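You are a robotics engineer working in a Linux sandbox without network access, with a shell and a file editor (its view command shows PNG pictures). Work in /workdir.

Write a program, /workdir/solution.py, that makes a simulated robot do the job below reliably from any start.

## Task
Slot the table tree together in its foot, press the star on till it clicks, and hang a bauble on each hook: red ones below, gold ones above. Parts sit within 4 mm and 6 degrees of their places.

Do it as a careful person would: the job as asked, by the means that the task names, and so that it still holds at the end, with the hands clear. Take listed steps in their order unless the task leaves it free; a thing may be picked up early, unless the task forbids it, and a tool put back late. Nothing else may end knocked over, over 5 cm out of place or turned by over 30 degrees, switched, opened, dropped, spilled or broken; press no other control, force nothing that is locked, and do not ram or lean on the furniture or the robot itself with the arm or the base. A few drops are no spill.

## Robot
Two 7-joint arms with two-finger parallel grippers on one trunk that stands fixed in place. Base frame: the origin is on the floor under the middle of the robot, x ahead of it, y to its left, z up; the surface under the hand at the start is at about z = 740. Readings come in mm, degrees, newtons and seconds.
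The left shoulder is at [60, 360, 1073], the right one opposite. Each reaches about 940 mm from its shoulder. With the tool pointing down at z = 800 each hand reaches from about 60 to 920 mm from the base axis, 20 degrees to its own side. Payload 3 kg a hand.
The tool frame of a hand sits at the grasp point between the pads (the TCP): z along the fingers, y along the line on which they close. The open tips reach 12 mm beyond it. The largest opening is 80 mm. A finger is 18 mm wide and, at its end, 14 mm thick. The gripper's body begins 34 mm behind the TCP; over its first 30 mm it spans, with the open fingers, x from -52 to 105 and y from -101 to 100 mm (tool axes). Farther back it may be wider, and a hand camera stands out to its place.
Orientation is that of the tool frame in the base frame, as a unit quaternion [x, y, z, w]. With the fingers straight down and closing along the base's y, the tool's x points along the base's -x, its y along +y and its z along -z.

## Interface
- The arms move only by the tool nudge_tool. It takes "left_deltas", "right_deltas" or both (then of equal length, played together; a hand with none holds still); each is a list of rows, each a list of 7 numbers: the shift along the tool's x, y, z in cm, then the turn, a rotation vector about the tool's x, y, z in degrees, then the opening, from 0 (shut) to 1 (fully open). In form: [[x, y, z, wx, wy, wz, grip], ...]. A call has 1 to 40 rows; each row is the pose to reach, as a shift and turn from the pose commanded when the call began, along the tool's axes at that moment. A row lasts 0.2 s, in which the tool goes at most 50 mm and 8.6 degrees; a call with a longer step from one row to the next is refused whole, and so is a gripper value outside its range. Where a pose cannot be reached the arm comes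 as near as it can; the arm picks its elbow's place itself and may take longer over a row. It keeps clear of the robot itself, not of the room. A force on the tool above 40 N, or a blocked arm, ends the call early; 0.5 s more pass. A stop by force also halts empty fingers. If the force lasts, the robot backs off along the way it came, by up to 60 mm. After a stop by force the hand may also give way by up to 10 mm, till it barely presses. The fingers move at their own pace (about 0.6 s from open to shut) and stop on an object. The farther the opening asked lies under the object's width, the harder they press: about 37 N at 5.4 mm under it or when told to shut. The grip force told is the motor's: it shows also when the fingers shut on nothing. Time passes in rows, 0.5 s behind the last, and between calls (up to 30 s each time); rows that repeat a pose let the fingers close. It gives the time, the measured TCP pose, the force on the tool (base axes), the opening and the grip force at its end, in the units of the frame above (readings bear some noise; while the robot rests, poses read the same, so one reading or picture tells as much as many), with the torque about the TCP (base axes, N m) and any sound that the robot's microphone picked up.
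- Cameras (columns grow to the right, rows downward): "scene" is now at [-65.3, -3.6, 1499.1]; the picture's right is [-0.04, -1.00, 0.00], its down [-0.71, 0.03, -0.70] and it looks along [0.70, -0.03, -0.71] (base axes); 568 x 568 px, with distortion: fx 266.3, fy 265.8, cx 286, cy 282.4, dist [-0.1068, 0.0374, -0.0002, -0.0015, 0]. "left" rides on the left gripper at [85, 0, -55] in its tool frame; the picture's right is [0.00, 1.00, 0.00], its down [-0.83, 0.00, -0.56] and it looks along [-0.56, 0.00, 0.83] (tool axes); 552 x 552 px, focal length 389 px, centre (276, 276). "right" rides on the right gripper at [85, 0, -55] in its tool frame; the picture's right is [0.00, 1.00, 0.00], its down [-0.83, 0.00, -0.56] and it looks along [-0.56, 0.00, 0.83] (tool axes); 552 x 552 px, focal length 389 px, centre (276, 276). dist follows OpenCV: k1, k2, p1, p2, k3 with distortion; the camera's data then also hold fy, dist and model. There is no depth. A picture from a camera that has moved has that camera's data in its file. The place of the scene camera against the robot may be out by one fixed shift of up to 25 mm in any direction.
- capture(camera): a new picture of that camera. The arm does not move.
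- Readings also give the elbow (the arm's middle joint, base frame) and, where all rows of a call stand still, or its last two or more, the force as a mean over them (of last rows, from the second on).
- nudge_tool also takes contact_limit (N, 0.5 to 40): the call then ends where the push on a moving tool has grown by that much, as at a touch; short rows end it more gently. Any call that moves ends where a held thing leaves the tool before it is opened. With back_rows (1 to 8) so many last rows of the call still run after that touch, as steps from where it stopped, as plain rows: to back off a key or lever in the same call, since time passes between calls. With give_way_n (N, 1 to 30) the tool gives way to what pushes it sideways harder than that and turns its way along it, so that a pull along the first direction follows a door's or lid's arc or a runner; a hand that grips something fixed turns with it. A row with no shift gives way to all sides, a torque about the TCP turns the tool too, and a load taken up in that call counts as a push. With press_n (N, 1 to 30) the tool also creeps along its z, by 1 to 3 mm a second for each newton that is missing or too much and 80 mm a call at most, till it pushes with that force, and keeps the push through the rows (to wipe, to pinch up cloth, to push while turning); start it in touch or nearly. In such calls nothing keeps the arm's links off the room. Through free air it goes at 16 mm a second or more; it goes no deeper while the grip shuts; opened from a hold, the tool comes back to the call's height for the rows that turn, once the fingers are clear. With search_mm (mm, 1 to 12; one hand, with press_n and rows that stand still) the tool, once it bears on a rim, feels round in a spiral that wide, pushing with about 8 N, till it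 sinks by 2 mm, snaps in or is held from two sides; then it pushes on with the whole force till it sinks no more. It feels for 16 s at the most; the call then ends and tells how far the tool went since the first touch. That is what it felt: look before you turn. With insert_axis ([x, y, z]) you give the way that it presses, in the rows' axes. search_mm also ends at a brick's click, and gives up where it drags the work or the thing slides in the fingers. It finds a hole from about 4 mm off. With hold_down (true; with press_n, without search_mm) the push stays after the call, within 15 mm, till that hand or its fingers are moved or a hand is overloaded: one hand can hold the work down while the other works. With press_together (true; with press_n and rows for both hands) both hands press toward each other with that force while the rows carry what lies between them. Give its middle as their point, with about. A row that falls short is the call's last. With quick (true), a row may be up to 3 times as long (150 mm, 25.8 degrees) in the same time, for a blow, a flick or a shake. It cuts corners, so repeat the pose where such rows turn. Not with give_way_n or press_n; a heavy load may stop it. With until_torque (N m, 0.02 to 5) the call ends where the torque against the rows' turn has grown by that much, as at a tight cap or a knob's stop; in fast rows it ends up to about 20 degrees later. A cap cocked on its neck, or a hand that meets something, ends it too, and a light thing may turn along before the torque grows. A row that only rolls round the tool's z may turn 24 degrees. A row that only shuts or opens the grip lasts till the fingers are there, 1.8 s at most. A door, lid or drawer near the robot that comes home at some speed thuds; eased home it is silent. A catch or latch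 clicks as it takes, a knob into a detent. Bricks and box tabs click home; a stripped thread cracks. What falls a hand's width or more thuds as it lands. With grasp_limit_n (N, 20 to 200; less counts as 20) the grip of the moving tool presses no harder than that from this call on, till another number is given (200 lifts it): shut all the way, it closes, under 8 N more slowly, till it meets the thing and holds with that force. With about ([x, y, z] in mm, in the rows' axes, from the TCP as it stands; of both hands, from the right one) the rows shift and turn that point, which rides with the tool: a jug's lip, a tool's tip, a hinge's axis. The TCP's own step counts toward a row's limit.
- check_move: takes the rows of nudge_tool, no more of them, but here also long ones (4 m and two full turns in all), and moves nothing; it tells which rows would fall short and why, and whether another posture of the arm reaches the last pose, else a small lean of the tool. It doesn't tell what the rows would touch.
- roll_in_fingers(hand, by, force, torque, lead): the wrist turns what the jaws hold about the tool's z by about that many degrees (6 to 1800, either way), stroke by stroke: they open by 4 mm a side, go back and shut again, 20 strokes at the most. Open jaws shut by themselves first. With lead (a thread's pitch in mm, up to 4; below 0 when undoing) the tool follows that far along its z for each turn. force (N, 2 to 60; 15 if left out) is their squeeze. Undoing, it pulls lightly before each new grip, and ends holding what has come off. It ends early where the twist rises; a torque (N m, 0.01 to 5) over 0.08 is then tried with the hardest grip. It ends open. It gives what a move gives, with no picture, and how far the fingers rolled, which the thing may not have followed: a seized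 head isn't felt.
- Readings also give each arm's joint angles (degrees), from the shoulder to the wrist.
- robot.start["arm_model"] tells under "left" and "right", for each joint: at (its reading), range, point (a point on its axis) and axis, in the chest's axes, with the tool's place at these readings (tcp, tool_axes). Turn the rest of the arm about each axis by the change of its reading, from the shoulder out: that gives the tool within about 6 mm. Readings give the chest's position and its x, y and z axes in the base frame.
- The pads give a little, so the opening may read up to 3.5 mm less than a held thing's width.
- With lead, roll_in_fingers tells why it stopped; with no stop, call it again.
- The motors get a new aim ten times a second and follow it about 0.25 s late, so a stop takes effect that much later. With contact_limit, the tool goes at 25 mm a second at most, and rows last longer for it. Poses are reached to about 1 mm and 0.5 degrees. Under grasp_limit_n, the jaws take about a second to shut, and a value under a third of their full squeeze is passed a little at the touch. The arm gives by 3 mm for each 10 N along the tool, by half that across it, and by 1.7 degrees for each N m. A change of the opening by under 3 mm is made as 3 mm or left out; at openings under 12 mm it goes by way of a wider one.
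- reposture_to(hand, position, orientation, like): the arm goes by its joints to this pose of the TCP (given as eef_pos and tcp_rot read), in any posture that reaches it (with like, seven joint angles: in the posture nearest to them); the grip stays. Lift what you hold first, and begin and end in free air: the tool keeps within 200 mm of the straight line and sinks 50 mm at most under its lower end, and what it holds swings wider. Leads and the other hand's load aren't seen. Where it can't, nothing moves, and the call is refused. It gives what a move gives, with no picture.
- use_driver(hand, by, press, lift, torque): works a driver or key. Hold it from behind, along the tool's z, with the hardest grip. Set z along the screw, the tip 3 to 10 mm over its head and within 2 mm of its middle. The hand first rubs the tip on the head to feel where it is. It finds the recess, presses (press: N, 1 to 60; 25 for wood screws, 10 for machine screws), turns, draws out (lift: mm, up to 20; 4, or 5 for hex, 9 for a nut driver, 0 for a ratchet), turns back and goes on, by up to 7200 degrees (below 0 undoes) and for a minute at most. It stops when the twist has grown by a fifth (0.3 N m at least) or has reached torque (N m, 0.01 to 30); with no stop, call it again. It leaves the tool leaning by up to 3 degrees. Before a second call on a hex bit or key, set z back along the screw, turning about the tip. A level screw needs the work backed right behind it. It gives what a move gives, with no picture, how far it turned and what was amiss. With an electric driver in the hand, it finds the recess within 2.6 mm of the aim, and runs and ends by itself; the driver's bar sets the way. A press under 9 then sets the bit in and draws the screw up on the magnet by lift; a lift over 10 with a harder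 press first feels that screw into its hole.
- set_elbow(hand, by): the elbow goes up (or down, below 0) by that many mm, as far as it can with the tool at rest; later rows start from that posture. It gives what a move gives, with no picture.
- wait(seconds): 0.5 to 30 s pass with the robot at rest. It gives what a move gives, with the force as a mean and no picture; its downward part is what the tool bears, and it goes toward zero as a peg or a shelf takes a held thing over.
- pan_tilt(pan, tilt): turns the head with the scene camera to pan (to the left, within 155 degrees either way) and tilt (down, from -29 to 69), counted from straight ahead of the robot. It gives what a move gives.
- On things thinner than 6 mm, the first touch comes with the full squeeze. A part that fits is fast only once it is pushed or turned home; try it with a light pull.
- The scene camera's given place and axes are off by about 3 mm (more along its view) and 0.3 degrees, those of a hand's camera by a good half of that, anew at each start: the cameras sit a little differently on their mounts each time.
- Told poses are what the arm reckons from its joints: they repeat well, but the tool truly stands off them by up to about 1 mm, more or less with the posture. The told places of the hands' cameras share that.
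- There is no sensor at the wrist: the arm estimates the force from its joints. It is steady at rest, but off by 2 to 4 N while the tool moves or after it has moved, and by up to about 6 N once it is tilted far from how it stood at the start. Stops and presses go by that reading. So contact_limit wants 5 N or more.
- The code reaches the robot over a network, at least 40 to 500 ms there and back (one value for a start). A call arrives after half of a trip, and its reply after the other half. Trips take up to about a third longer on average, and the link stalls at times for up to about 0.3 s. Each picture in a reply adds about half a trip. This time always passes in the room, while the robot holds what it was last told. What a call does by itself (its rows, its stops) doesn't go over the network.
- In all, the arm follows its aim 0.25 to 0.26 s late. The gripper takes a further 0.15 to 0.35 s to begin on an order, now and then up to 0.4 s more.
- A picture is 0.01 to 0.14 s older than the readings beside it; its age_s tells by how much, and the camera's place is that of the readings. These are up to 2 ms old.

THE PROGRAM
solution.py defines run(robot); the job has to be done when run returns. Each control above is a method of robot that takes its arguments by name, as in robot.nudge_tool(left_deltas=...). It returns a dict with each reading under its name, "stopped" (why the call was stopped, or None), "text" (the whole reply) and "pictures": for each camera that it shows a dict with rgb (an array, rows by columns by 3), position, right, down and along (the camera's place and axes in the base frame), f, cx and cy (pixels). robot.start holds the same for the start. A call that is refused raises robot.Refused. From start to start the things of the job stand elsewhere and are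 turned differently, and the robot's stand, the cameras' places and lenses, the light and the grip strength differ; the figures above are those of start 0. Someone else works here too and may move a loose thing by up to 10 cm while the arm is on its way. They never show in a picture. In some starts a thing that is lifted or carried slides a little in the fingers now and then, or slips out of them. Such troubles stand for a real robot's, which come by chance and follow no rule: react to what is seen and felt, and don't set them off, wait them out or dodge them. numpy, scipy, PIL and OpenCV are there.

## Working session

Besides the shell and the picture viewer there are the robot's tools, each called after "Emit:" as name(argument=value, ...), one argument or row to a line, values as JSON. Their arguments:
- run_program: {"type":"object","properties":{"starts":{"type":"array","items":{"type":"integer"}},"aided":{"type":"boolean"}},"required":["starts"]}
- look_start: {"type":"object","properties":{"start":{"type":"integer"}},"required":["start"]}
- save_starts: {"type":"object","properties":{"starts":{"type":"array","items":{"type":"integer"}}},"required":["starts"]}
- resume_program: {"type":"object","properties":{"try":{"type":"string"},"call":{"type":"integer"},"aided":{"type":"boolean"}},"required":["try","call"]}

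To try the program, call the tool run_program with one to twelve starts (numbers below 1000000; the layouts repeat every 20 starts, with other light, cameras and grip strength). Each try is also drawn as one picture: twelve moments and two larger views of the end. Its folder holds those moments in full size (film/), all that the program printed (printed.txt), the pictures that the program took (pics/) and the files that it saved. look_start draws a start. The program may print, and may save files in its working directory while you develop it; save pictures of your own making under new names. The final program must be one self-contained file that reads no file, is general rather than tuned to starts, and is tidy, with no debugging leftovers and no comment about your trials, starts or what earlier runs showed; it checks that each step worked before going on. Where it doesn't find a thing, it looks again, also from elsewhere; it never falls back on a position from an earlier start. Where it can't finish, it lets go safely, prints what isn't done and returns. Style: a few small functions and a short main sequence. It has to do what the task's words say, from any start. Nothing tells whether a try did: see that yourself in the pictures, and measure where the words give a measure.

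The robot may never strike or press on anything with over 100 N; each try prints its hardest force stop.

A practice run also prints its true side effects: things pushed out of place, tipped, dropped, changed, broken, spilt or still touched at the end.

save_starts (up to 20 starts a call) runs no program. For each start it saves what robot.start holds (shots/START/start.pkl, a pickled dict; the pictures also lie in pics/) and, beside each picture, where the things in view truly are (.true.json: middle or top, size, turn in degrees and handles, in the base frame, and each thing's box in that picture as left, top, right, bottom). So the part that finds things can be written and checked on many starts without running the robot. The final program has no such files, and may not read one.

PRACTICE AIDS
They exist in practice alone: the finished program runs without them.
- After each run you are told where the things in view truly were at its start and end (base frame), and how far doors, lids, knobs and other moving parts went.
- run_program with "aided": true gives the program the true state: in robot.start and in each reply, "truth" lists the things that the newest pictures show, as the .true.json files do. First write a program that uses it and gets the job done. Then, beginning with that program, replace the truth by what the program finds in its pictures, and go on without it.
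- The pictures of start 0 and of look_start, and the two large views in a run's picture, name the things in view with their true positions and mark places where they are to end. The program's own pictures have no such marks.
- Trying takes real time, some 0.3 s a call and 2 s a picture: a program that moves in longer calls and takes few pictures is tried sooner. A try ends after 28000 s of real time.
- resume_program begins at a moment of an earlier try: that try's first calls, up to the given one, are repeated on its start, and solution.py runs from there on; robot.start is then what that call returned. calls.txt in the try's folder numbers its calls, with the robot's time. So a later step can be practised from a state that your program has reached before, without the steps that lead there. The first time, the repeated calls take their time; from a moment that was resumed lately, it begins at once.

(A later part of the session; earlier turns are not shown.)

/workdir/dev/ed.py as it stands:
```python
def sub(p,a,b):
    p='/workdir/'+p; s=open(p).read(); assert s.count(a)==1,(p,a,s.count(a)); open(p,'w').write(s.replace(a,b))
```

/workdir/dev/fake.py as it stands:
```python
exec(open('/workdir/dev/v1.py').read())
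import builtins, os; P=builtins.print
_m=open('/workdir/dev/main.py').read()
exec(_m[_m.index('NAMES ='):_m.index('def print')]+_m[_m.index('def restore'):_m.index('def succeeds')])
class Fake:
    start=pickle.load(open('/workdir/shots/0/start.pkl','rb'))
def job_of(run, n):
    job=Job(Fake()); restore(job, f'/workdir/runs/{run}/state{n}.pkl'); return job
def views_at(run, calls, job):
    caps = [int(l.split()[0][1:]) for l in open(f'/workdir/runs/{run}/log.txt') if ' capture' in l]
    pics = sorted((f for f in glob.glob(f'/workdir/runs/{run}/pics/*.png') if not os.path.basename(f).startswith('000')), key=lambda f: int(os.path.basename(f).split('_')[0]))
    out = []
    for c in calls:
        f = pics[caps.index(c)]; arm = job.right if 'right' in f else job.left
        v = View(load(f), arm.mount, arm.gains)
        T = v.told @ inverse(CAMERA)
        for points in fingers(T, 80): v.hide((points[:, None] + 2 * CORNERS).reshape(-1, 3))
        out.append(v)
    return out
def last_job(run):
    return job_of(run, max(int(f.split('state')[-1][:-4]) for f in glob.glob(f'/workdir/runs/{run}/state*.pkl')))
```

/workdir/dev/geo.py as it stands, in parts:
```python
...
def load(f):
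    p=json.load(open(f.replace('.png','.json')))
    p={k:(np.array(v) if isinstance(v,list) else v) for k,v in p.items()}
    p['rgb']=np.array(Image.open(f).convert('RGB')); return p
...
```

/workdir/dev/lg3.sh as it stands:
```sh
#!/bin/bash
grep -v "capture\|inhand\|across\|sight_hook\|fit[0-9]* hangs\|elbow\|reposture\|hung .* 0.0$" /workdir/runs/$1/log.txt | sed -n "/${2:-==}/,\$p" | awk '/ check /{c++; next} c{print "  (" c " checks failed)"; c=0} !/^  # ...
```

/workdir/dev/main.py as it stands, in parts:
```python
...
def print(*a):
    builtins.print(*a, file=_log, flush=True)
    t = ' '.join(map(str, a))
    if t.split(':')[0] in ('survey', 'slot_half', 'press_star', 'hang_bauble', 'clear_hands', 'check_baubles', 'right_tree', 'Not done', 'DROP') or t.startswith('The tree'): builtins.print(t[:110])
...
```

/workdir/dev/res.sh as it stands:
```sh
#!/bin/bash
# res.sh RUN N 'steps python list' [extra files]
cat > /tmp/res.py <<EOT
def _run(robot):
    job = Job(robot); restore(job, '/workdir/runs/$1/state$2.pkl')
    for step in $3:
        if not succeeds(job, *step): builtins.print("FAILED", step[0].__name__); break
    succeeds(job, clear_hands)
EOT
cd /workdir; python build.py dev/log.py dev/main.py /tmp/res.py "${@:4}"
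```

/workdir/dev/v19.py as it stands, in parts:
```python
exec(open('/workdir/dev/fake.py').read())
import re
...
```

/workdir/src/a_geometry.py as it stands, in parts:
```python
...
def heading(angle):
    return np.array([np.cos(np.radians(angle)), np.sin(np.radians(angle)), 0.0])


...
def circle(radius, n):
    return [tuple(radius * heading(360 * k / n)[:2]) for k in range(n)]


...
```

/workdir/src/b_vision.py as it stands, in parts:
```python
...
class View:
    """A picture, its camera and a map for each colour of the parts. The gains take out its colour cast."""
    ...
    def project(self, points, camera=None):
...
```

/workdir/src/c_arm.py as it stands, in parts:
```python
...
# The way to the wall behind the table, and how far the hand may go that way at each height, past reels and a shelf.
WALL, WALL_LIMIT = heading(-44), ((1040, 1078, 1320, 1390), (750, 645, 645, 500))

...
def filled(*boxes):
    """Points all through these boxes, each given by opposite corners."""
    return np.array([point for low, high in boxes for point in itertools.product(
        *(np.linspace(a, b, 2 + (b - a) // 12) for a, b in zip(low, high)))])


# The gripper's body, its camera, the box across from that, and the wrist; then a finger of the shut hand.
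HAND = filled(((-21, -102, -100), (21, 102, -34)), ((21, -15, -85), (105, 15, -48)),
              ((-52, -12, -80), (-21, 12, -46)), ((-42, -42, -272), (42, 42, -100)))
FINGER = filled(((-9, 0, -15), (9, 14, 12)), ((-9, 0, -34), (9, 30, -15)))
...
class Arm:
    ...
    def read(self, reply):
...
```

```bash
cd /workdir && python -c "
import cv2,numpy as np
a=[cv2.imread('runs/100_start208/film/'+f) for f in ('08_593s.png','09_737s.png')]
print(a[0].shape)
h,w=a[0].shape[:2]
cv2.imwrite('/tmp/m.png',np.hstack([cv2.resize(x[int(.15*h):int(.6*h),int(.4*w):int(.85*w)],(760,760),interpolation=cv2.INTER_CUBIC) for x in a]))
"; grep -n "stopped in" runs/100_start208/log.txt | cut -c1-200; grep -n "^  #\(29[3-9]\|30[0-2]\) " runs/100_start208/log.txt | cut -c1-150; ls dev; grep -l arm_model dev/*
```

```text
(400, 640, 3)
169:  #166 t=301.2 l 19 {'contact_limit': 7} p=[698.3, -17.7, 939.9] F=[0.4, -1.4, 1.4] w=5.1 q=[151, -76, -99, 97, -94, 53, 34] stopped in row 7 (left hand): the force on the tool changed by as much 
171:  #168 t=304.4 l 19 {'contact_limit': 7} p=[697.7, -17.4, 940.3] F=[0.2, -1.3, 2.0] w=5.1 q=[150, -76, -99, 98, -94, 52, 35] stopped in row 7 (left hand): the force on the tool changed by as much 
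173:  #170 t=309.5 l 17 {'contact_limit': 7} p=[698.5, -17.0, 925.4] F=[0.9, -1.8, 1.3] w=5.1 q=[151, -77, -101, 97, -95, 52, 35] stopped in row 16 (left hand): the force on the tool changed by as muc
292:  #296 t=523.5 r 16  p=[780.2, -29.4, 945.7] F=[-0.9, 0.1, -1.0] w=80.0 q=[12, 56, 22, 55, -18, 69, -22] stopped in row 16 (right hand): the force on the tool passed its limit at 56 N (the reading
293:press_star: stopped in row 16 (right hand): the force on the tool passed its limit at 56 N (the readings are from after the stop); the commanded pose is now the measured one
330:  #340 t=592.6 r 16  p=[779.8, -29.2, 946.7] F=[-1.4, 1.6, -2.9] w=80.0 q=[17, 54, 14, 56, -10, 68, -25] stopped in row 16 (right hand): the force on the tool passed its limit at 54 N (the reading
331:press_star: stopped in row 16 (right hand): the force on the tool passed its limit at 54 N (the readings are from after the stop); the commanded pose is now the measured one
408:  #426 t=741.6 r 16  p=[782.4, -30.1, 944.3] F=[-3.5, 0.7, -0.9] w=80.0 q=[36, 55, -21, 56, 19, 68, -36] stopped in row 16 (right hand): the force on the tool passed its limit at 71 N (the reading
409:press_star: stopped in row 16 (right hand): the force on the tool passed its limit at 71 N (the readings are from after the stop); the commanded pose is now the measured one
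290:  #293 t=518.9 r 11  p=[773.0, -4.5, 924.9] F=[0.1, 0.9, 0.4] w=80.0 q=[21, 57, 12, 53, -13, 68, 34] 
291:  #294 capture {'camera': 'right'}
292:  #296 t=523.5 r 16  p=[780.2, -29.4, 945.7] F=[-0.9, 0.1, -1.0] w=80.0 q=[12, 56, 22, 55, -18, 69, -22] stopped in row 16 (right hand): the force
294:  #298 t=526.8 r 4  p=[780.0, -29.1, 945.9] F=[-1.1, 0.1, -1.7] w=80.0 q=[12, 56, 22, 55, -18, 69, -22] 
295:  #299 t=528.0 r 2  p=[776.2, -25.1, 970.6] F=[-10.8, 5.0, -9.2] w=80.0 q=[13, 54, 23, 54, -17, 71, -22] 
296:  #301 t=532.5 r 17  p=[374.4, -316.6, 1054.4] F=[0.3, -0.3, -0.3] w=80.0 q=[-5, -50, 14, 166, 13, 54, -2] 
cams.py
col.py
drops.py
drops2.py
ed.py
ex1.py
ex2.py
ex3.py
ex4.py
ex5.py
ex6.py
ex7.py
fake.py
fallen.pkl
fk.py
flip.py
geo.py
lay.py
lean.py
lg.sh
lg2.sh
lg3.sh
lg4.sh
lib0.py
log.py
m.py
main.py
mis.py
mkres.py
mont.py
off.py
plan1.py
plan2.py
plan3.py
plan4.py
plan5.py
q6.py
res.sh
sab.py
t1.py
t2.py
t3.py
t4.py
t5.py
t6.py
t7.py
t8.py
v1.py
v10.py
v11.py
v12.py
v13.py
v14.py
v15.py
v16.py
v17.py
v18.py
v19.py
v2.py
v20.py
v21.py
v22.py
v23.py
v24.py
v25.py
v26.py
v27.py
v28.py
v29.py
v3.py
v30.py
v31.py
v32.py
v33.py
v34.py
v35.py
v36.py
v37.py
v38.py
v4.py
v5.py
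v6.py
v7.py
v8.py
v9.py
wr.py
dev/ex7.py
dev/fk.py
```

View /tmp/m.png

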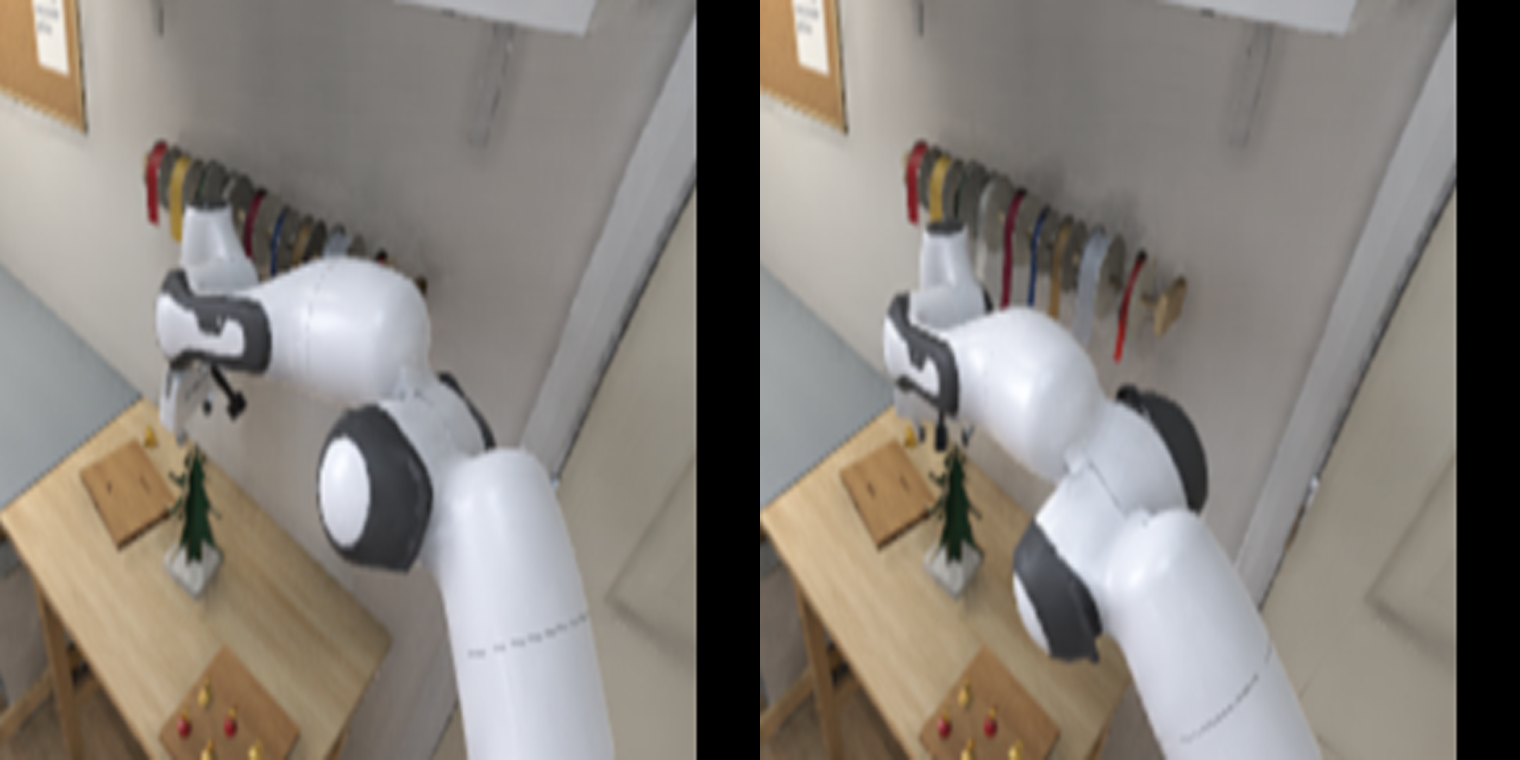

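```bash
cd /workdir && ls runs/100_start208/pics | head -8; cat > /tmp/t.py <<'EOF'
exec(open('/workdir/dev/fake.py').read())
f=sorted(glob.glob('/workdir/runs/100_start208/pics/*scene.png'))[-1]; P(f)
pic=load(f); v=View(pic); im=np.ascontiguousarray(pic['rgb'][...,::-1]); k=6
x0,y0,x1,y1=250,110,450,250
im=cv2.resize(im[y0:y1,x0:x1],None,fx=k,fy=k,interpolation=cv2.INTER_CUBIC)
M=heading(46)
def dot(p,c,t=''):
    u=tuple(int(a) for a in (v.project(np.array(p,float))-(x0,y0)+0.5)*k); cv2.circle(im,u,2,c,-1); cv2.putText(im,t,u,0,0.4,c,1)
for z,c in ((1085,(0,255,0)),(1040,(255,0,0))):
    for m in range(100,900,50): dot(655*WALL+m*M+z*Z,c,str(m))
dot((862,-90,1046),(0,0,255),'hit')
cv2.imwrite('/tmp/m.png',im)
EOF
python /tmp/t.py
```

```text
000_left.json
000_left.png
000_right.json
000_right.png
000_scene.json
000_scene.png
006_scene.json
006_scene.png
/workdir/runs/100_start208/pics/006_scene.png
```

View /tmp/m.png

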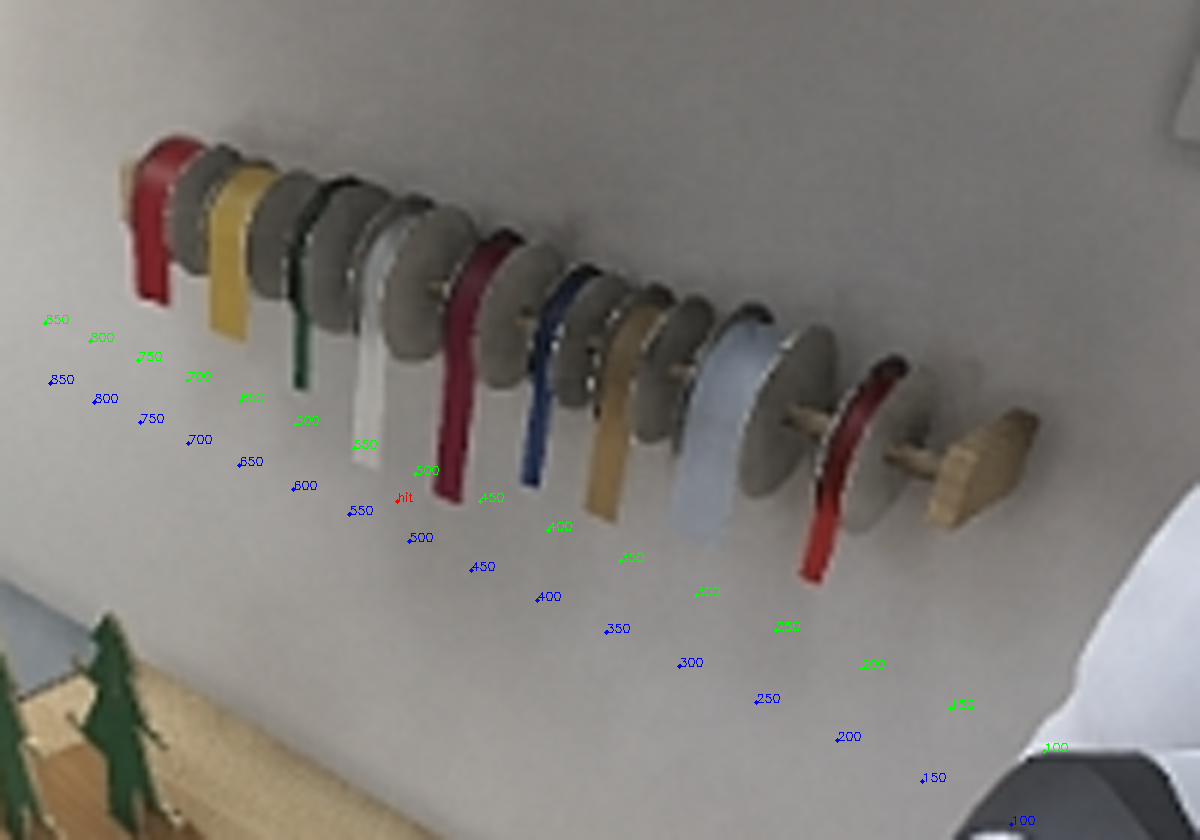

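```bash
cd /workdir && cat > /tmp/e.py <<'EOF'
exec(open('/workdir/dev/ed.py').read())
sub('src/c_arm.py', """# The gripper's body, its camera, the box across from that, and the wrist; then a finger of the shut hand.
HAND = filled(((-21, -102, -100), (21, 102, -34)), ((21, -15, -85), (105, 15, -48)),
""", """# The gripper's body, its back, its camera, the box across from that, and the wrist; then a finger of the shut hand.
HAND = filled(((-21, -102, -100), (21, 102, -34)), ((-12, -82, -130), (12, 82, -100)), ((21, -15, -85), (105, 15, -48)),
""")
sub('src/c_arm.py', "(1040, 1078, 1320, 1390)", "(1035, 1073, 1320, 1390)")
EOF
python /tmp/e.py; cat > /tmp/few.py <<'EOF'
TRIES = 3
EOF
dev/res.sh 100_start208 187 '[(press_star,)]' /tmp/few.py
```

```text
(no output)
```

Emit:
resume_program(
  try="100_start208",
  call=213,
  aided=true,
)

```text
start 208: the program ran to its end; ended at 658 s after 154 calls; force stops 0; side effects: none; picture: runs/101_start208/film.png
truly, at the start (base frame, mm): tree foot middle [713.0, -29.0, 750.0], turned -129.0 degrees; four-hook tree half middle [886.0, 94.0, 844.0], turned -146.0 degrees; two-hook tree half middle [859.0, 172.0, 850.0], turned -146.0 degrees; hanging bauble middle [422.0, -13.0, 776.0], turned -133.0 degrees; hanging bauble middle [426.0, -98.0, 776.0], turned -133.0 degrees; hanging bauble middle [382.0, -57.0, 776.0], turned -133.0 degrees; hanging bauble middle [466.0, -54.0, 776.0], turned -133.0 degrees; hanging bauble middle [341.0, -101.0, 776.0], turned -133.0 degrees; hanging bauble middle [385.0, -142.0, 776.0], turned -133.0 degrees; tree star middle [470.0, -138.0, 785.0], turned 137.0 degrees; bauble board middle [426.0, -98.0, 751.0], turned -133.0 degrees
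truly, at the end (base frame, mm): tree foot middle [713.0, -29.0, 750.0], turned -129.0 degrees; four-hook tree half middle [713.0, -29.0, 846.0], turned -129.0 degrees; two-hook tree half middle [704.0, -22.0, 852.0], turned 142.0 degrees; hanging bauble middle [423.0, -14.0, 776.0], turned -133.0 degrees; hanging bauble middle [426.0, -98.0, 776.0], turned -132.0 degrees; hanging bauble middle [382.0, -57.0, 776.0], turned -134.0 degrees; hanging bauble middle [467.0, -55.0, 776.0], turned -132.0 degrees; hanging bauble middle [341.0, -101.0, 776.0], turned -133.0 degrees; hanging bauble middle [385.0, -142.0, 776.0], turned -133.0 degrees; tree star middle [1021.0, 87.0, 746.0], turned -130.0 degrees; bauble board middle [425.0, -97.0, 751.0], turned -133.0 degrees
press_star: the hands have no room to pick it up
press_star: the hands have no room to pick it up
press_star: the hands have no room to pick it up
FAILED press_star
```

```bash
cd /workdir && grep -B1 "capture" runs/101_start208/log.txt | grep "p=\[7[5-9]" | cut -c1-130; cat build.py; python build.py; awk 'length>120{print FILENAME": "FNR}' solution.py; cat > /tmp/lint.py <<'EOF'
import ast,re,collections
src=open('/workdir/solution.py').read(); t=ast.parse(src)
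loads=collections.Counter(); stores=set()
for n in ast.walk(t):
    if isinstance(n,ast.Name):
        if isinstance(n.ctx,ast.Load): loads[n.id]+=1
        else: stores.add(n.id)
    elif isinstance(n,ast.Attribute):
        if isinstance(n.ctx,ast.Load): loads[n.attr]+=1
        else: stores.add(n.attr)
    elif isinstance(n,(ast.FunctionDef,ast.ClassDef)): stores.add(n.name)
print('unused', sorted(s for s in stores if not loads[s]))
for f in ast.walk(t):
    if isinstance(f,ast.FunctionDef):
        l={n.id for n in ast.walk(f) if isinstance(n,ast.Name) and isinstance(n.ctx,ast.Load)}
        s={n.id for n in ast.walk(f) if isinstance(n,ast.Name) and not isinstance(n.ctx,ast.Load)}|{a.arg for a in f.args.args}
        if s-l-{'_','self'}: print(f.name, s-l-{'_','self'})
print(sorted(((f.end_lineno-f.lineno+1,f.name) for f in ast.walk(t) if isinstance(f,ast.FunctionDef)),reverse=True)[:8], len(src.splitlines()))
EOF
python /tmp/lint.py
```

```text
import sys,glob
src='\n\n\n'.join(open(f).read().strip('\n') for f in sorted(glob.glob('/workdir/src/*.py')))+'\n'
for f in sys.argv[1:]: src+='\n'+open(f).read()
open('/workdir/solution.py','w').write(src.rstrip()+'\n')
unused ['_', '__init__', 'run']
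[(33, 'trace'), (33, 'fit'), (29, 'guess_poses'), (27, 'press_star'), (26, 'spot_sheets'), (26, 'move_tree'), (26, 'hand_over'), (24, 'take_bauble')] 1890
```

```bash
cd /workdir && grep -B1 "capture" runs/101_start208/log.txt | grep "p=\[" | sed -n 1,34p | cut -c1-130; dev/lg3.sh 101_start208 | grep "spot_anyhow"
```

```text
  #2 t=384.2 r 13  p=[591.9, -157.5, 1019.3] F=[-1.3, 0.1, 0.1] w=80.0 q=[-103, -2, 122, 131, 25, 34, -57] 
  #5 t=387.9 r 11  p=[532.7, -19.5, 1019.6] F=[-1.9, 0.5, 0.1] w=80.0 q=[-99, -4, 137, 128, -19, 35, 55] 
  #8 t=391.9 r 11  p=[434.3, -138.6, 894.4] F=[-1.3, -0.1, -0.6] w=80.0 q=[-95, 2, 125, 152, -8, 26, 37] 
  #11 t=396.8 r 17  p=[450.4, -168.0, 893.9] F=[0.6, 0.0, -0.7] w=80.0 q=[-70, 15, 91, 151, -26, 29, -13] 
  #26 t=419.9 r 11  p=[557.1, -65.6, 1079.0] F=[0.5, 1.2, -0.8] w=80.0 q=[-100, -7, 129, 112, 6, 64, -4] 
  #56 t=480.7 r 12  p=[534.1, -18.8, 1019.3] F=[-0.3, 0.2, -0.7] w=80.0 q=[-82, -7, 119, 128, -14, 34, 52] 
  #59 t=484.6 r 11  p=[434.6, -138.6, 894.2] F=[-0.9, -0.1, -1.2] w=80.0 q=[-68, 8, 96, 151, -19, 28, 45] 
  #78 t=513.1 r 10  p=[557.2, -67.0, 1079.0] F=[-0.9, 1.0, -0.7] w=80.0 q=[-100, -7, 129, 112, 6, 63, -4] 
  #108 t=572.3 r 11  p=[534.0, -19.3, 1018.8] F=[-0.2, 0.4, -1.2] w=80.0 q=[-83, -6, 120, 128, -14, 34, 52] 
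  #111 t=576.3 r 11  p=[434.7, -139.9, 895.1] F=[-0.9, -0.2, -0.4] w=80.0 q=[-71, 7, 99, 151, -19, 28, 44] 
  #130 t=605.9 r 11  p=[555.9, -65.4, 1079.6] F=[-0.4, 0.0, -0.5] w=80.0 q=[-100, -6, 129, 112, 5, 63, -4] 
 spot_anyhow 0.85 [1050 91 748] yaw -77 tilt [92 0]
 spot_anyhow 0.85 [1049. 91 749] yaw 103 tilt [-92 -0. ]
 spot_anyhow 0.87 [1052 92. 747] yaw -77 tilt [92 0]
 spot_anyhow 0.87 [1049 91 749] yaw -76 tilt [92 0. ]
 spot_anyhow 0.78 [1005 88 790] yaw 103 tilt [-94 -0. ]
 spot_anyhow 0.84 [1049 92 749. ] yaw 103 tilt [-92 -0. ]
```

```bash
cd /workdir && grep "p=\[7[4-9]" runs/101_start208/log.txt | cut -c1-130
```

```text
  #33 t=431.9 r 11  p=[776.1, -4.7, 925.9] F=[-0.6, 0.2, -0.9] w=80.0 q=[-132, -65, 134, 51, 40, 73, 17] 
  #37 t=438.4 r 17  p=[790.3, -36.9, 925.4] F=[-0.2, 0.6, -0.5] w=80.0 q=[-137, -64, 139, 50, 40, 74, -42] 
  #85 t=524.3 r 11  p=[776.7, -3.6, 926.3] F=[-0.5, 0.6, -1.0] w=80.0 q=[-133, -64, 137, 50, 38, 73, 17] 
  #89 t=531.0 r 17  p=[791.5, -36.3, 926.1] F=[0.6, 0.3, -0.1] w=80.0 q=[-138, -64, 140, 50, 38, 73, -42] 
  #137 t=618.2 r 11  p=[776.4, -3.6, 925.3] F=[-0.1, 0.4, -0.2] w=80.0 q=[-132, -66, 134, 50, 42, 74, 16] 
  #141 t=624.6 r 17  p=[790.9, -36.7, 925.8] F=[-0.1, -0.5, -0.6] w=80.0 q=[-137, -64, 138, 50, 40, 74, -42] 
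```

```bash
cd /workdir && python build.py dev/log.py dev/main.py
```

```text
(no output)
```

Emit:
run_program(
  starts=[1000,1001,1002,1003,1004,1005,1006,1007,1008,1009],
)

```text
start 1000: the program ran to its end; ended at 798 s after 552 calls; force stops 0; side effects: none; picture: runs/102_start1000/film.png
truly, at the start (base frame, mm): tree foot middle [730.0, -47.0, 750.0], turned -164.0 degrees; four-hook tree half middle [837.0, 201.0, 844.0], turned -131.0 degrees; two-hook tree half middle [791.0, 270.0, 850.0], turned -131.0 degrees; hanging bauble middle [489.0, -112.0, 776.0], turned -122.0 degrees; hanging bauble middle [508.0, -194.0, 776.0], turned -122.0 degrees; hanging bauble middle [457.0, -162.0, 776.0], turned -122.0 degrees; hanging bauble middle [540.0, -143.0, 776.0], turned -122.0 degrees; hanging bauble middle [426.0, -213.0, 776.0], turned -122.0 degrees; hanging bauble middle [477.0, -245.0, 776.0], turned -122.0 degrees; tree star middle [559.0, -226.0, 785.0], turned 148.0 degrees; bauble board middle [508.0, -194.0, 751.0], turned -122.0 degrees; tree board middle [818.0, 240.0, 748.0], turned -131.0 degrees
truly, at the end (base frame, mm): tree foot middle [720.0, -33.0, 750.0], turned -163.0 degrees; four-hook tree half middle [720.0, -33.0, 846.0], turned -162.0 degrees; two-hook tree half middle [717.0, -23.0, 852.0], turned 106.0 degrees; hanging bauble middle [648.0, -55.0, 795.0], turned -161.0 degrees; hanging bauble middle [699.0, 38.0, 795.0], turned 106.0 degrees; hanging bauble middle [703.0, 26.0, 855.0], turned 106.0 degrees; hanging bauble middle [663.0, -51.0, 855.0], turned -162.0 degrees; hanging bauble middle [791.0, -10.0, 795.0], turned 18.0 degrees; hanging bauble middle [777.0, -15.0, 855.0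], turned 18.0 degrees; tree star middle [720.0, -33.0, 975.0], turned 74.0 degrees; bauble board middle [508.0, -194.0, 751.0], turned -122.0 degrees
The tree is done.

start 1001: the program ran to its end; ended at 818 s after 530 calls; force stops 0; side effects: none; picture: runs/102_start1001/film.png
truly, at the start (base frame, mm): tree foot middle [702.0, 13.0, 750.0], turned -148.0 degrees; four-hook tree half middle [923.0, 104.0, 844.0], turned -153.0 degrees; two-hook tree half middle [905.0, 185.0, 850.0], turned -153.0 degrees; hanging bauble middle [460.0, -58.0, 776.0], turned -99.0 degrees; hanging bauble middle [510.0, -126.0, 776.0], turned -99.0 degrees; hanging bauble middle [451.0, -117.0, 776.0], turned -99.0 degrees; hanging bauble middle [520.0, -67.0, 776.0], turned -99.0 degrees; hanging bauble middle [442.0, -176.0, 776.0], turned -99.0 degrees; hanging bauble middle [501.0, -185.0, 776.0], turned -99.0 degrees; tree star middle [570.0, -135.0, 785.0], turned 171.0 degrees; bauble board middle [510.0, -126.0, 751.0], turned -99.0 degrees; tree board middle [918.0, 147.0, 748.0], turned -153.0 degrees
truly, at the end (base frame, mm): tree foot middle [701.0, 14.0, 750.0], turned -145.0 degrees; four-hook tree half middle [701.0, 13.0, 846.0], turned -145.0 degrees; two-hook tree half middle [695.0, 22.0, 852.0], turned 124.0 degrees; hanging bauble middle [658.0, 77.0, 795.0], turned 124.0 degrees; hanging bauble middle [639.0, -30.0, 795.0], turned -145.0 degrees; hanging bauble middle [751.0, 49.0, 855.0], turned 36.0 degrees; hanging bauble middle [651.0, -22.0, 855.0], turned -145.0 degrees; hanging bauble middle [763.0, 57.0, 795.0], turned 37.0 degrees; hanging bauble middle [667.0, 63.0, 855.0], turned 124.0 degrees; tree star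 middle [701.0, 13.0, 975.0], turned 83.0 degrees; bauble board middle [511.0, -126.0, 751.0], turned -99.0 degrees
The tree is done.

start 1002: the program ran to its end; ended at 848 s after 536 calls; force stops 0; side effects: none; picture: runs/102_start1002/film.png
truly, at the start (base frame, mm): tree foot middle [706.0, 0.0, 750.0], turned -141.0 degrees; four-hook tree half middle [789.0, 175.0, 844.0], turned -149.0 degrees; two-hook tree half middle [766.0, 254.0, 850.0], turned -149.0 degrees; hanging bauble middle [485.0, -49.0, 776.0], turned -129.0 degrees; hanging bauble middle [493.0, -134.0, 776.0], turned -129.0 degrees; hanging bauble middle [447.0, -96.0, 776.0], turned -129.0 degrees; hanging bauble middle [531.0, -88.0, 776.0], turned -129.0 degrees; hanging bauble middle [408.0, -142.0, 776.0], turned -129.0 degrees; hanging bauble middle [455.0, -180.0, 776.0], turned -129.0 degrees; tree star middle [539.0, -172.0, 785.0], turned 141.0 degrees; tree board middle [782.0, 217.0, 748.0], turned -149.0 degrees; bauble board middle [493.0, -134.0, 751.0], turned -129.0 degrees
truly, at the end (base frame, mm): tree foot middle [705.0, -2.0, 750.0], turned -142.0 degrees; four-hook tree half middle [705.0, -2.0, 846.0], turned -141.0 degrees; two-hook tree half middle [698.0, 7.0, 852.0], turned 128.0 degrees; hanging bauble middle [646.0, -50.0, 795.0], turned -140.0 degrees; hanging bauble middle [659.0, 58.0, 795.0], turned 128.0 degrees; hanging bauble middle [667.0, 47.0, 855.0], turned 128.0 degrees; hanging bauble middle [657.0, -40.0, 855.0], turned -140.0 degrees; hanging bauble middle [763.0, 46.0, 795.0], turned 39.0 degrees; hanging bauble middle [752.0, 37.0, 855.0], turned 39.0 degrees; tree star middle [705.0, -2.0, 975.0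], turned 78.0 degrees; bauble board middle [493.0, -134.0, 751.0], turned -129.0 degrees
The tree is done.

start 1003: the program ran to its end; ended at 1770 s after 1595 calls; force stops 0; side effects: none; picture: runs/102_start1003/film.png
truly, at the start (base frame, mm): tree foot middle [754.0, 6.0, 750.0], turned -130.0 degrees; four-hook tree half middle [846.0, 214.0, 844.0], turned -116.0 degrees; two-hook tree half middle [784.0, 268.0, 850.0], turned -116.0 degrees; hanging bauble middle [422.0, -43.0, 776.0], turned -119.0 degrees; hanging bauble middle [445.0, -125.0, 776.0], turned -119.0 degrees; hanging bauble middle [393.0, -95.0, 776.0], turned -119.0 degrees; hanging bauble middle [474.0, -73.0, 776.0], turned -119.0 degrees; hanging bauble middle [363.0, -148.0, 776.0], turned -119.0 degrees; hanging bauble middle [415.0, -177.0, 776.0], turned -119.0 degrees; tree star middle [497.0, -155.0, 785.0], turned 151.0 degrees; bauble board middle [445.0, -125.0, 751.0], turned -119.0 degrees
truly, at the end (base frame, mm): tree foot middle [751.0, 6.0, 750.0], turned -132.0 degrees; four-hook tree half middle [751.0, 6.0, 846.0], turned -131.0 degrees; two-hook tree half middle [743.0, 13.0, 852.0], turned 138.0 degrees; hanging bauble middle [699.0, -53.0, 795.0], turned -129.0 degrees; hanging bauble middle [694.0, 57.0, 795.0], turned 138.0 degrees; hanging bauble middle [791.0, 52.0, 855.0], turned 48.0 degrees; hanging bauble middle [704.0, 48.0, 855.0], turned 138.0 degrees; hanging bauble middle [801.0, 63.0, 795.0], turned 49.0 degrees; hanging bauble middle [709.0, -40.0, 856.0], turned 48.0 degrees; tree star middle [751.0, 6.0, 975.0], turned 76.0 degrees; bauble board middle [443.0, -125.0, 751.0], turned -120.0 degrees
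hang_bauble: stopped in row 4 (right hand): the held thing left the tool; the commanded pose is now the measur
hang_bauble: the right arm does not untwist
hang_bauble: the right arm does not untwist
hang_bauble: the right arm does not untwist
hang_bauble: the right arm does not untwist
hang_bauble: the right arm does not untwist
hang_bauble: the right arm does not untwist
hang_bauble: the right arm does not untwist
hang_bauble: the right arm does not untwist
hang_bauble: the right arm does not untwist
hang_bauble: the right arm does not untwist
hang_bauble: the right arm does not untwist
hang_bauble: the right arm does not untwist
hang_bauble: the right arm does not untwist
hang_bauble: the right arm does not untwist
hang_bauble: the right arm does not untwist
hang_bauble: the right arm does not untwist
hang_bauble: the right arm does not untwist
hang_bauble: the right arm does not untwist
hang_bauble: the right arm does not untwist
hang_bauble: the right arm does not untwist
hang_bauble: the right arm does not untwist
hang_bauble: the right arm does not untwist
hang_bauble: the right arm does not untwist
hang_bauble: the right arm does not untwist
right_tree: the right arm does not untwist
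right_tree: the right arm does not untwist
right_tree: the right arm does not untwist
right_tree: the right arm does not untwist
right_tree: the right arm does not untwist
right_tree: the right arm does not untwist
right_tree: the right arm does not untwist
right_tree: the right arm does not untwist
check_baubles: the right arm does not untwist
check_baubles: the right arm does not untwist
The tree is done.

start 1004: the program ran to its end; ended at 1058 s after 648 calls; force stops 0; side effects: none; picture: runs/102_start1004/film.png
truly, at the start (base frame, mm): tree foot middle [722.0, 8.0, 750.0], turned -146.0 degrees; four-hook tree half middle [858.0, 118.0, 844.0], turned -167.0 degrees; two-hook tree half middle [861.0, 201.0, 850.0], turned -167.0 degrees; hanging bauble middle [605.0, -95.0, 776.0], turned -154.0 degrees; hanging bauble middle [577.0, -175.0, 776.0], turned -154.0 degrees; hanging bauble middle [551.0, -121.0, 776.0], turned -154.0 degrees; hanging bauble middle [631.0, -149.0, 776.0], turned -154.0 degrees; hanging bauble middle [497.0, -147.0, 776.0], turned -154.0 degrees; hanging bauble middle [523.0, -201.0, 776.0], turned -154.0 degrees; tree star middle [604.0, -229.0, 785.0], turned 116.0 degrees; bauble board middle [577.0, -175.0, 751.0], turned -154.0 degrees; tree board middle [865.0, 161.0, 748.0], turned -167.0 degrees
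truly, at the end (base frame, mm): tree foot middle [722.0, 5.0, 750.0], turned -146.0 degrees; four-hook tree half middle [721.0, 5.0, 846.0], turned -145.0 degrees; two-hook tree half middle [716.0, 13.0, 852.0], turned 124.0 degrees; hanging bauble middle [659.0, -39.0, 795.0], turned -147.0 degrees; hanging bauble middle [680.0, 67.0, 795.0], turned 124.0 degrees; hanging bauble middle [688.0, 55.0, 855.0], turned 124.0 degrees; hanging bauble middle [671.0, -29.0, 856.0], turned 35.0 degrees; hanging bauble middle [783.0, 48.0, 795.0], turned 35.0 degrees; hanging bauble middle [771.0, 39.0, 855.0], turned 35.0 degrees; tree star middle [722.0, 5.0, 975.0], turned 79.0 degrees; bauble board middle [580.0, -175.0, 751.0], turned -154.0 degrees
hang_bauble: stopped in row 5 (right hand): the held thing left the tool; the commanded pose is now the measur
The tree is done.

start 1005: the program ran to its end; ended at 787 s after 520 calls; force stops 0; side effects: none; picture: runs/102_start1005/film.png
truly, at the start (base frame, mm): tree foot middle [700.0, 18.0, 750.0], turned -148.0 degrees; four-hook tree half middle [871.0, 138.0, 844.0], turned -164.0 degrees; two-hook tree half middle [869.0, 220.0, 850.0], turned -164.0 degrees; hanging bauble middle [501.0, -26.0, 776.0], turned -150.0 degrees; hanging bauble middle [479.0, -108.0, 776.0], turned -150.0 degrees; hanging bauble middle [449.0, -56.0, 776.0], turned -150.0 degrees; hanging bauble middle [531.0, -79.0, 776.0], turned -150.0 degrees; hanging bauble middle [397.0, -86.0, 776.0], turned -150.0 degrees; hanging bauble middle [426.0, -138.0, 776.0], turned -150.0 degrees; tree star middle [508.0, -160.0, 785.0], turned 120.0 degrees; bauble board middle [479.0, -108.0, 751.0], turned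 -150.0 degrees; tree board middle [875.0, 180.0, 748.0], turned -164.0 degrees
truly, at the end (base frame, mm): tree foot middle [697.0, 19.0, 750.0], turned -139.0 degrees; four-hook tree half middle [697.0, 19.0, 846.0], turned -139.0 degrees; two-hook tree half middle [690.0, 27.0, 852.0], turned 131.0 degrees; hanging bauble middle [639.0, -31.0, 795.0], turned -139.0 degrees; hanging bauble middle [648.0, 76.0, 795.0], turned 130.0 degrees; hanging bauble middle [658.0, 66.0, 855.0], turned 130.0 degrees; hanging bauble middle [651.0, -21.0, 855.0], turned -140.0 degrees; hanging bauble middle [756.0, 71.0, 795.0], turned 42.0 degrees; hanging bauble middle [744.0, 60.0, 855.0], turned 41.0 degrees; tree star middle [697.0, 19.0, 975.0], turned 89.0 degrees; bauble board middle [479.0, -108.0, 751.0], turned -150.0 degrees
The tree is done.

start 1006: the program ran to its end; ended at 907 s after 561 calls; force stops 0; side effects: none; picture: runs/102_start1006/film.png
truly, at the start (base frame, mm): tree foot middle [709.0, -24.0, 750.0], turned -155.0 degrees; four-hook tree half middle [836.0, 122.0, 844.0], turned -165.0 degrees; two-hook tree half middle [835.0, 205.0, 850.0], turned -165.0 degrees; hanging bauble middle [515.0, -55.0, 776.0], turned -120.0 degrees; hanging bauble middle [538.0, -136.0, 776.0], turned -120.0 degrees; hanging bauble middle [486.0, -107.0, 776.0], turned -120.0 degrees; hanging bauble middle [567.0, -84.0, 776.0], turned -120.0 degrees; hanging bauble middle [456.0, -159.0, 776.0], turned -120.0 degrees; hanging bauble middle [508.0, -189.0, 776.0], turned -120.0 degrees; tree star middle [590.0, -166.0, 785.0], turned 150.0 degrees; bauble board middle [538.0, -136.0, 751.0], turned -120.0 degrees
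truly, at the end (base frame, mm): tree foot middle [709.0, -25.0, 750.0], turned -147.0 degrees; four-hook tree half middle [708.0, -25.0, 846.0], turned -147.0 degrees; two-hook tree half middle [702.0, -15.0, 852.0], turned 123.0 degrees; hanging bauble middle [646.0, -66.0, 795.0], turned -146.0 degrees; hanging bauble middle [667.0, 40.0, 795.0], turned 123.0 degrees; hanging bauble middle [675.0, 28.0, 855.0], turned 123.0 degrees; hanging bauble middle [657.0, -58.0, 855.0], turned -145.0 degrees; hanging bauble middle [772.0, 17.0, 795.0], turned 35.0 degrees; hanging bauble middle [760.0, 10.0, 855.0], turned 33.0 degrees; tree star middle [708.0, -24.0, 975.0], turned 85.0 degrees; bauble board middle [538.0, -136.0, 751.0], turned -120.0 degrees
The tree is done.

start 1007: the program ran to its end; ended at 1003 s after 538 calls; force stops 0; side effects: none; picture: runs/102_start1007/film.png
truly, at the start (base frame, mm): tree foot middle [677.0, 4.0, 750.0], turned -114.0 degrees; four-hook tree half middle [930.0, 73.0, 844.0], turned -146.0 degrees; two-hook tree half middle [904.0, 152.0, 850.0], turned -146.0 degrees; hanging bauble middle [525.0, -77.0, 776.0], turned -118.0 degrees; hanging bauble middle [549.0, -158.0, 776.0], turned -118.0 degrees; hanging bauble middle [496.0, -130.0, 776.0], turned -118.0 degrees; hanging bauble middle [577.0, -105.0, 776.0], turned -118.0 degrees; hanging bauble middle [468.0, -182.0, 776.0], turned -118.0 degrees; hanging bauble middle [521.0, -211.0, 776.0], turned -118.0 degrees; tree star middle [602.0, -187.0, 785.0], turned 152.0 degrees; bauble board middle [549.0, -158.0, 751.0], turned -118.0 degrees
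truly, at the end (base frame, mm): tree foot middle [673.0, 4.0, 750.0], turned -115.0 degrees; four-hook tree half middle [674.0, 4.0, 846.0], turned -115.0 degrees; two-hook tree half middle [664.0, 8.0, 852.0], turned 155.0 degrees; hanging bauble middle [642.0, -65.0, 795.0], turned -113.0 degrees; hanging bauble middle [605.0, 36.0, 795.0], turned 155.0 degrees; hanging bauble middle [618.0, 30.0, 855.0], turned 155.0 degrees; hanging bauble middle [648.0, -51.0, 855.0], turned -115.0 degrees; hanging bauble middle [705.0, 73.0, 795.0], turned 65.0 degrees; hanging bauble middle [700.0, 60.0, 855.0], turned 65.0 degrees; tree star middle [674.0, 4.0, 975.0], turned 79.0 degrees; bauble board middle [549.0, -158.0, 751.0], turned -118.0 degrees
The tree is done.

start 1008: the program ran to its end; ended at 1520 s after 882 calls; force stops 0; side effects: none; picture: runs/102_start1008/film.png
truly, at the start (base frame, mm): tree foot middle [713.0, -28.0, 750.0], turned -129.0 degrees; four-hook tree half middle [886.0, 95.0, 844.0], turned -146.0 degrees; two-hook tree half middle [859.0, 173.0, 850.0], turned -146.0 degrees; hanging bauble middle [422.0, -13.0, 776.0], turned -133.0 degrees; hanging bauble middle [426.0, -98.0, 776.0], turned -133.0 degrees; hanging bauble middle [382.0, -57.0, 776.0], turned -133.0 degrees; hanging bauble middle [466.0, -54.0, 776.0], turned -133.0 degrees; hanging bauble middle [341.0, -101.0, 776.0], turned -133.0 degrees; hanging bauble middle [385.0, -142.0, 776.0], turned -133.0 degrees; tree star middle [470.0, -138.0, 785.0], turned 137.0 degrees; bauble board middle [426.0, -98.0, 751.0], turned -133.0 degrees; tree board middle [877.0, 137.0, 748.0], turned -146.0 degrees
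truly, at the end (base frame, mm): tree foot middle [708.0, -31.0, 750.0], turned -129.0 degrees; four-hook tree half middle [708.0, -31.0, 846.0], turned -128.0 degrees; two-hook tree half middle [700.0, -24.0, 852.0], turned 141.0 degrees; hanging bauble middle [662.0, -91.0, 795.0], turned -127.0 degrees; hanging bauble middle [650.0, 16.0, 795.0], turned 141.0 degrees; hanging bauble middle [662.0, 7.0, 855.0], turned 140.0 degrees; hanging bauble middle [671.0, -79.0, 855.0], turned -128.0 degrees; hanging bauble middle [755.0, 28.0, 795.0], turned 52.0 degrees; hanging bauble middle [746.0, 17.0, 855.0], turned 52.0 degrees; tree star middle [709.0, -31.0, 975.0], turned -100.0 degrees; bauble board middle [426.0, -98.0, 751.0], turned -133.0 degrees
press_star: stopped in row 5 (right hand): the held thing left the tool; the commanded pose is now the measure
press_star: the grasp missed
press_star: stopped in row 5 (right hand): the held thing left the tool; the commanded pose is now the measure
press_star: the star is not over the peg
The tree is done.

start 1009: the program ran to its end; ended at 777 s after 540 calls; force stops 0; side effects: none; picture: runs/102_start1009/film.png
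truly, at the start (base frame, mm): tree foot middle [733.0, 24.0, 750.0], turned -152.0 degrees; four-hook tree half middle [926.0, 101.0, 844.0], turned -127.0 degrees; two-hook tree half middle [875.0, 166.0, 850.0], turned -127.0 degrees; hanging bauble middle [506.0, -48.0, 776.0], turned -141.0 degrees; hanging bauble middle [497.0, -133.0, 776.0], turned -141.0 degrees; hanging bauble middle [459.0, -86.0, 776.0], turned -141.0 degrees; hanging bauble middle [544.0, -95.0, 776.0], turned -141.0 degrees; hanging bauble middle [412.0, -123.0, 776.0], turned -141.0 degrees; hanging bauble middle [450.0, -170.0, 776.0], turned -141.0 degrees; tree star middle [534.0, -180.0, 785.0], turned 129.0 degrees; bauble board middle [497.0, -133.0, 751.0], turned -141.0 degrees
truly, at the end (base frame, mm): tree foot middle [729.0, 27.0, 750.0], turned -160.0 degrees; four-hook tree half middle [729.0, 27.0, 846.0], turned -159.0 degrees; two-hook tree half middle [725.0, 37.0, 852.0], turned 110.0 degrees; hanging bauble middle [656.0, -2.0, 795.0], turned -161.0 degrees; hanging bauble middle [702.0, 100.0, 795.0], turned 109.0 degrees; hanging bauble middle [708.0, 84.0, 855.0], turned 110.0 degrees; hanging bauble middle [672.0, 5.0, 855.0], turned -159.0 degrees; hanging bauble middle [798.0, 53.0, 795.0], turned 22.0 degrees; hanging bauble middle [788.0, 49.0, 855.0], turned 21.0 degrees; tree star middle [729.0, 27.0, 975.0], turned 71.0 degrees; bauble board middle [496.0, -132.0, 751.0], turned -142.0 degrees
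The tree is done.
```

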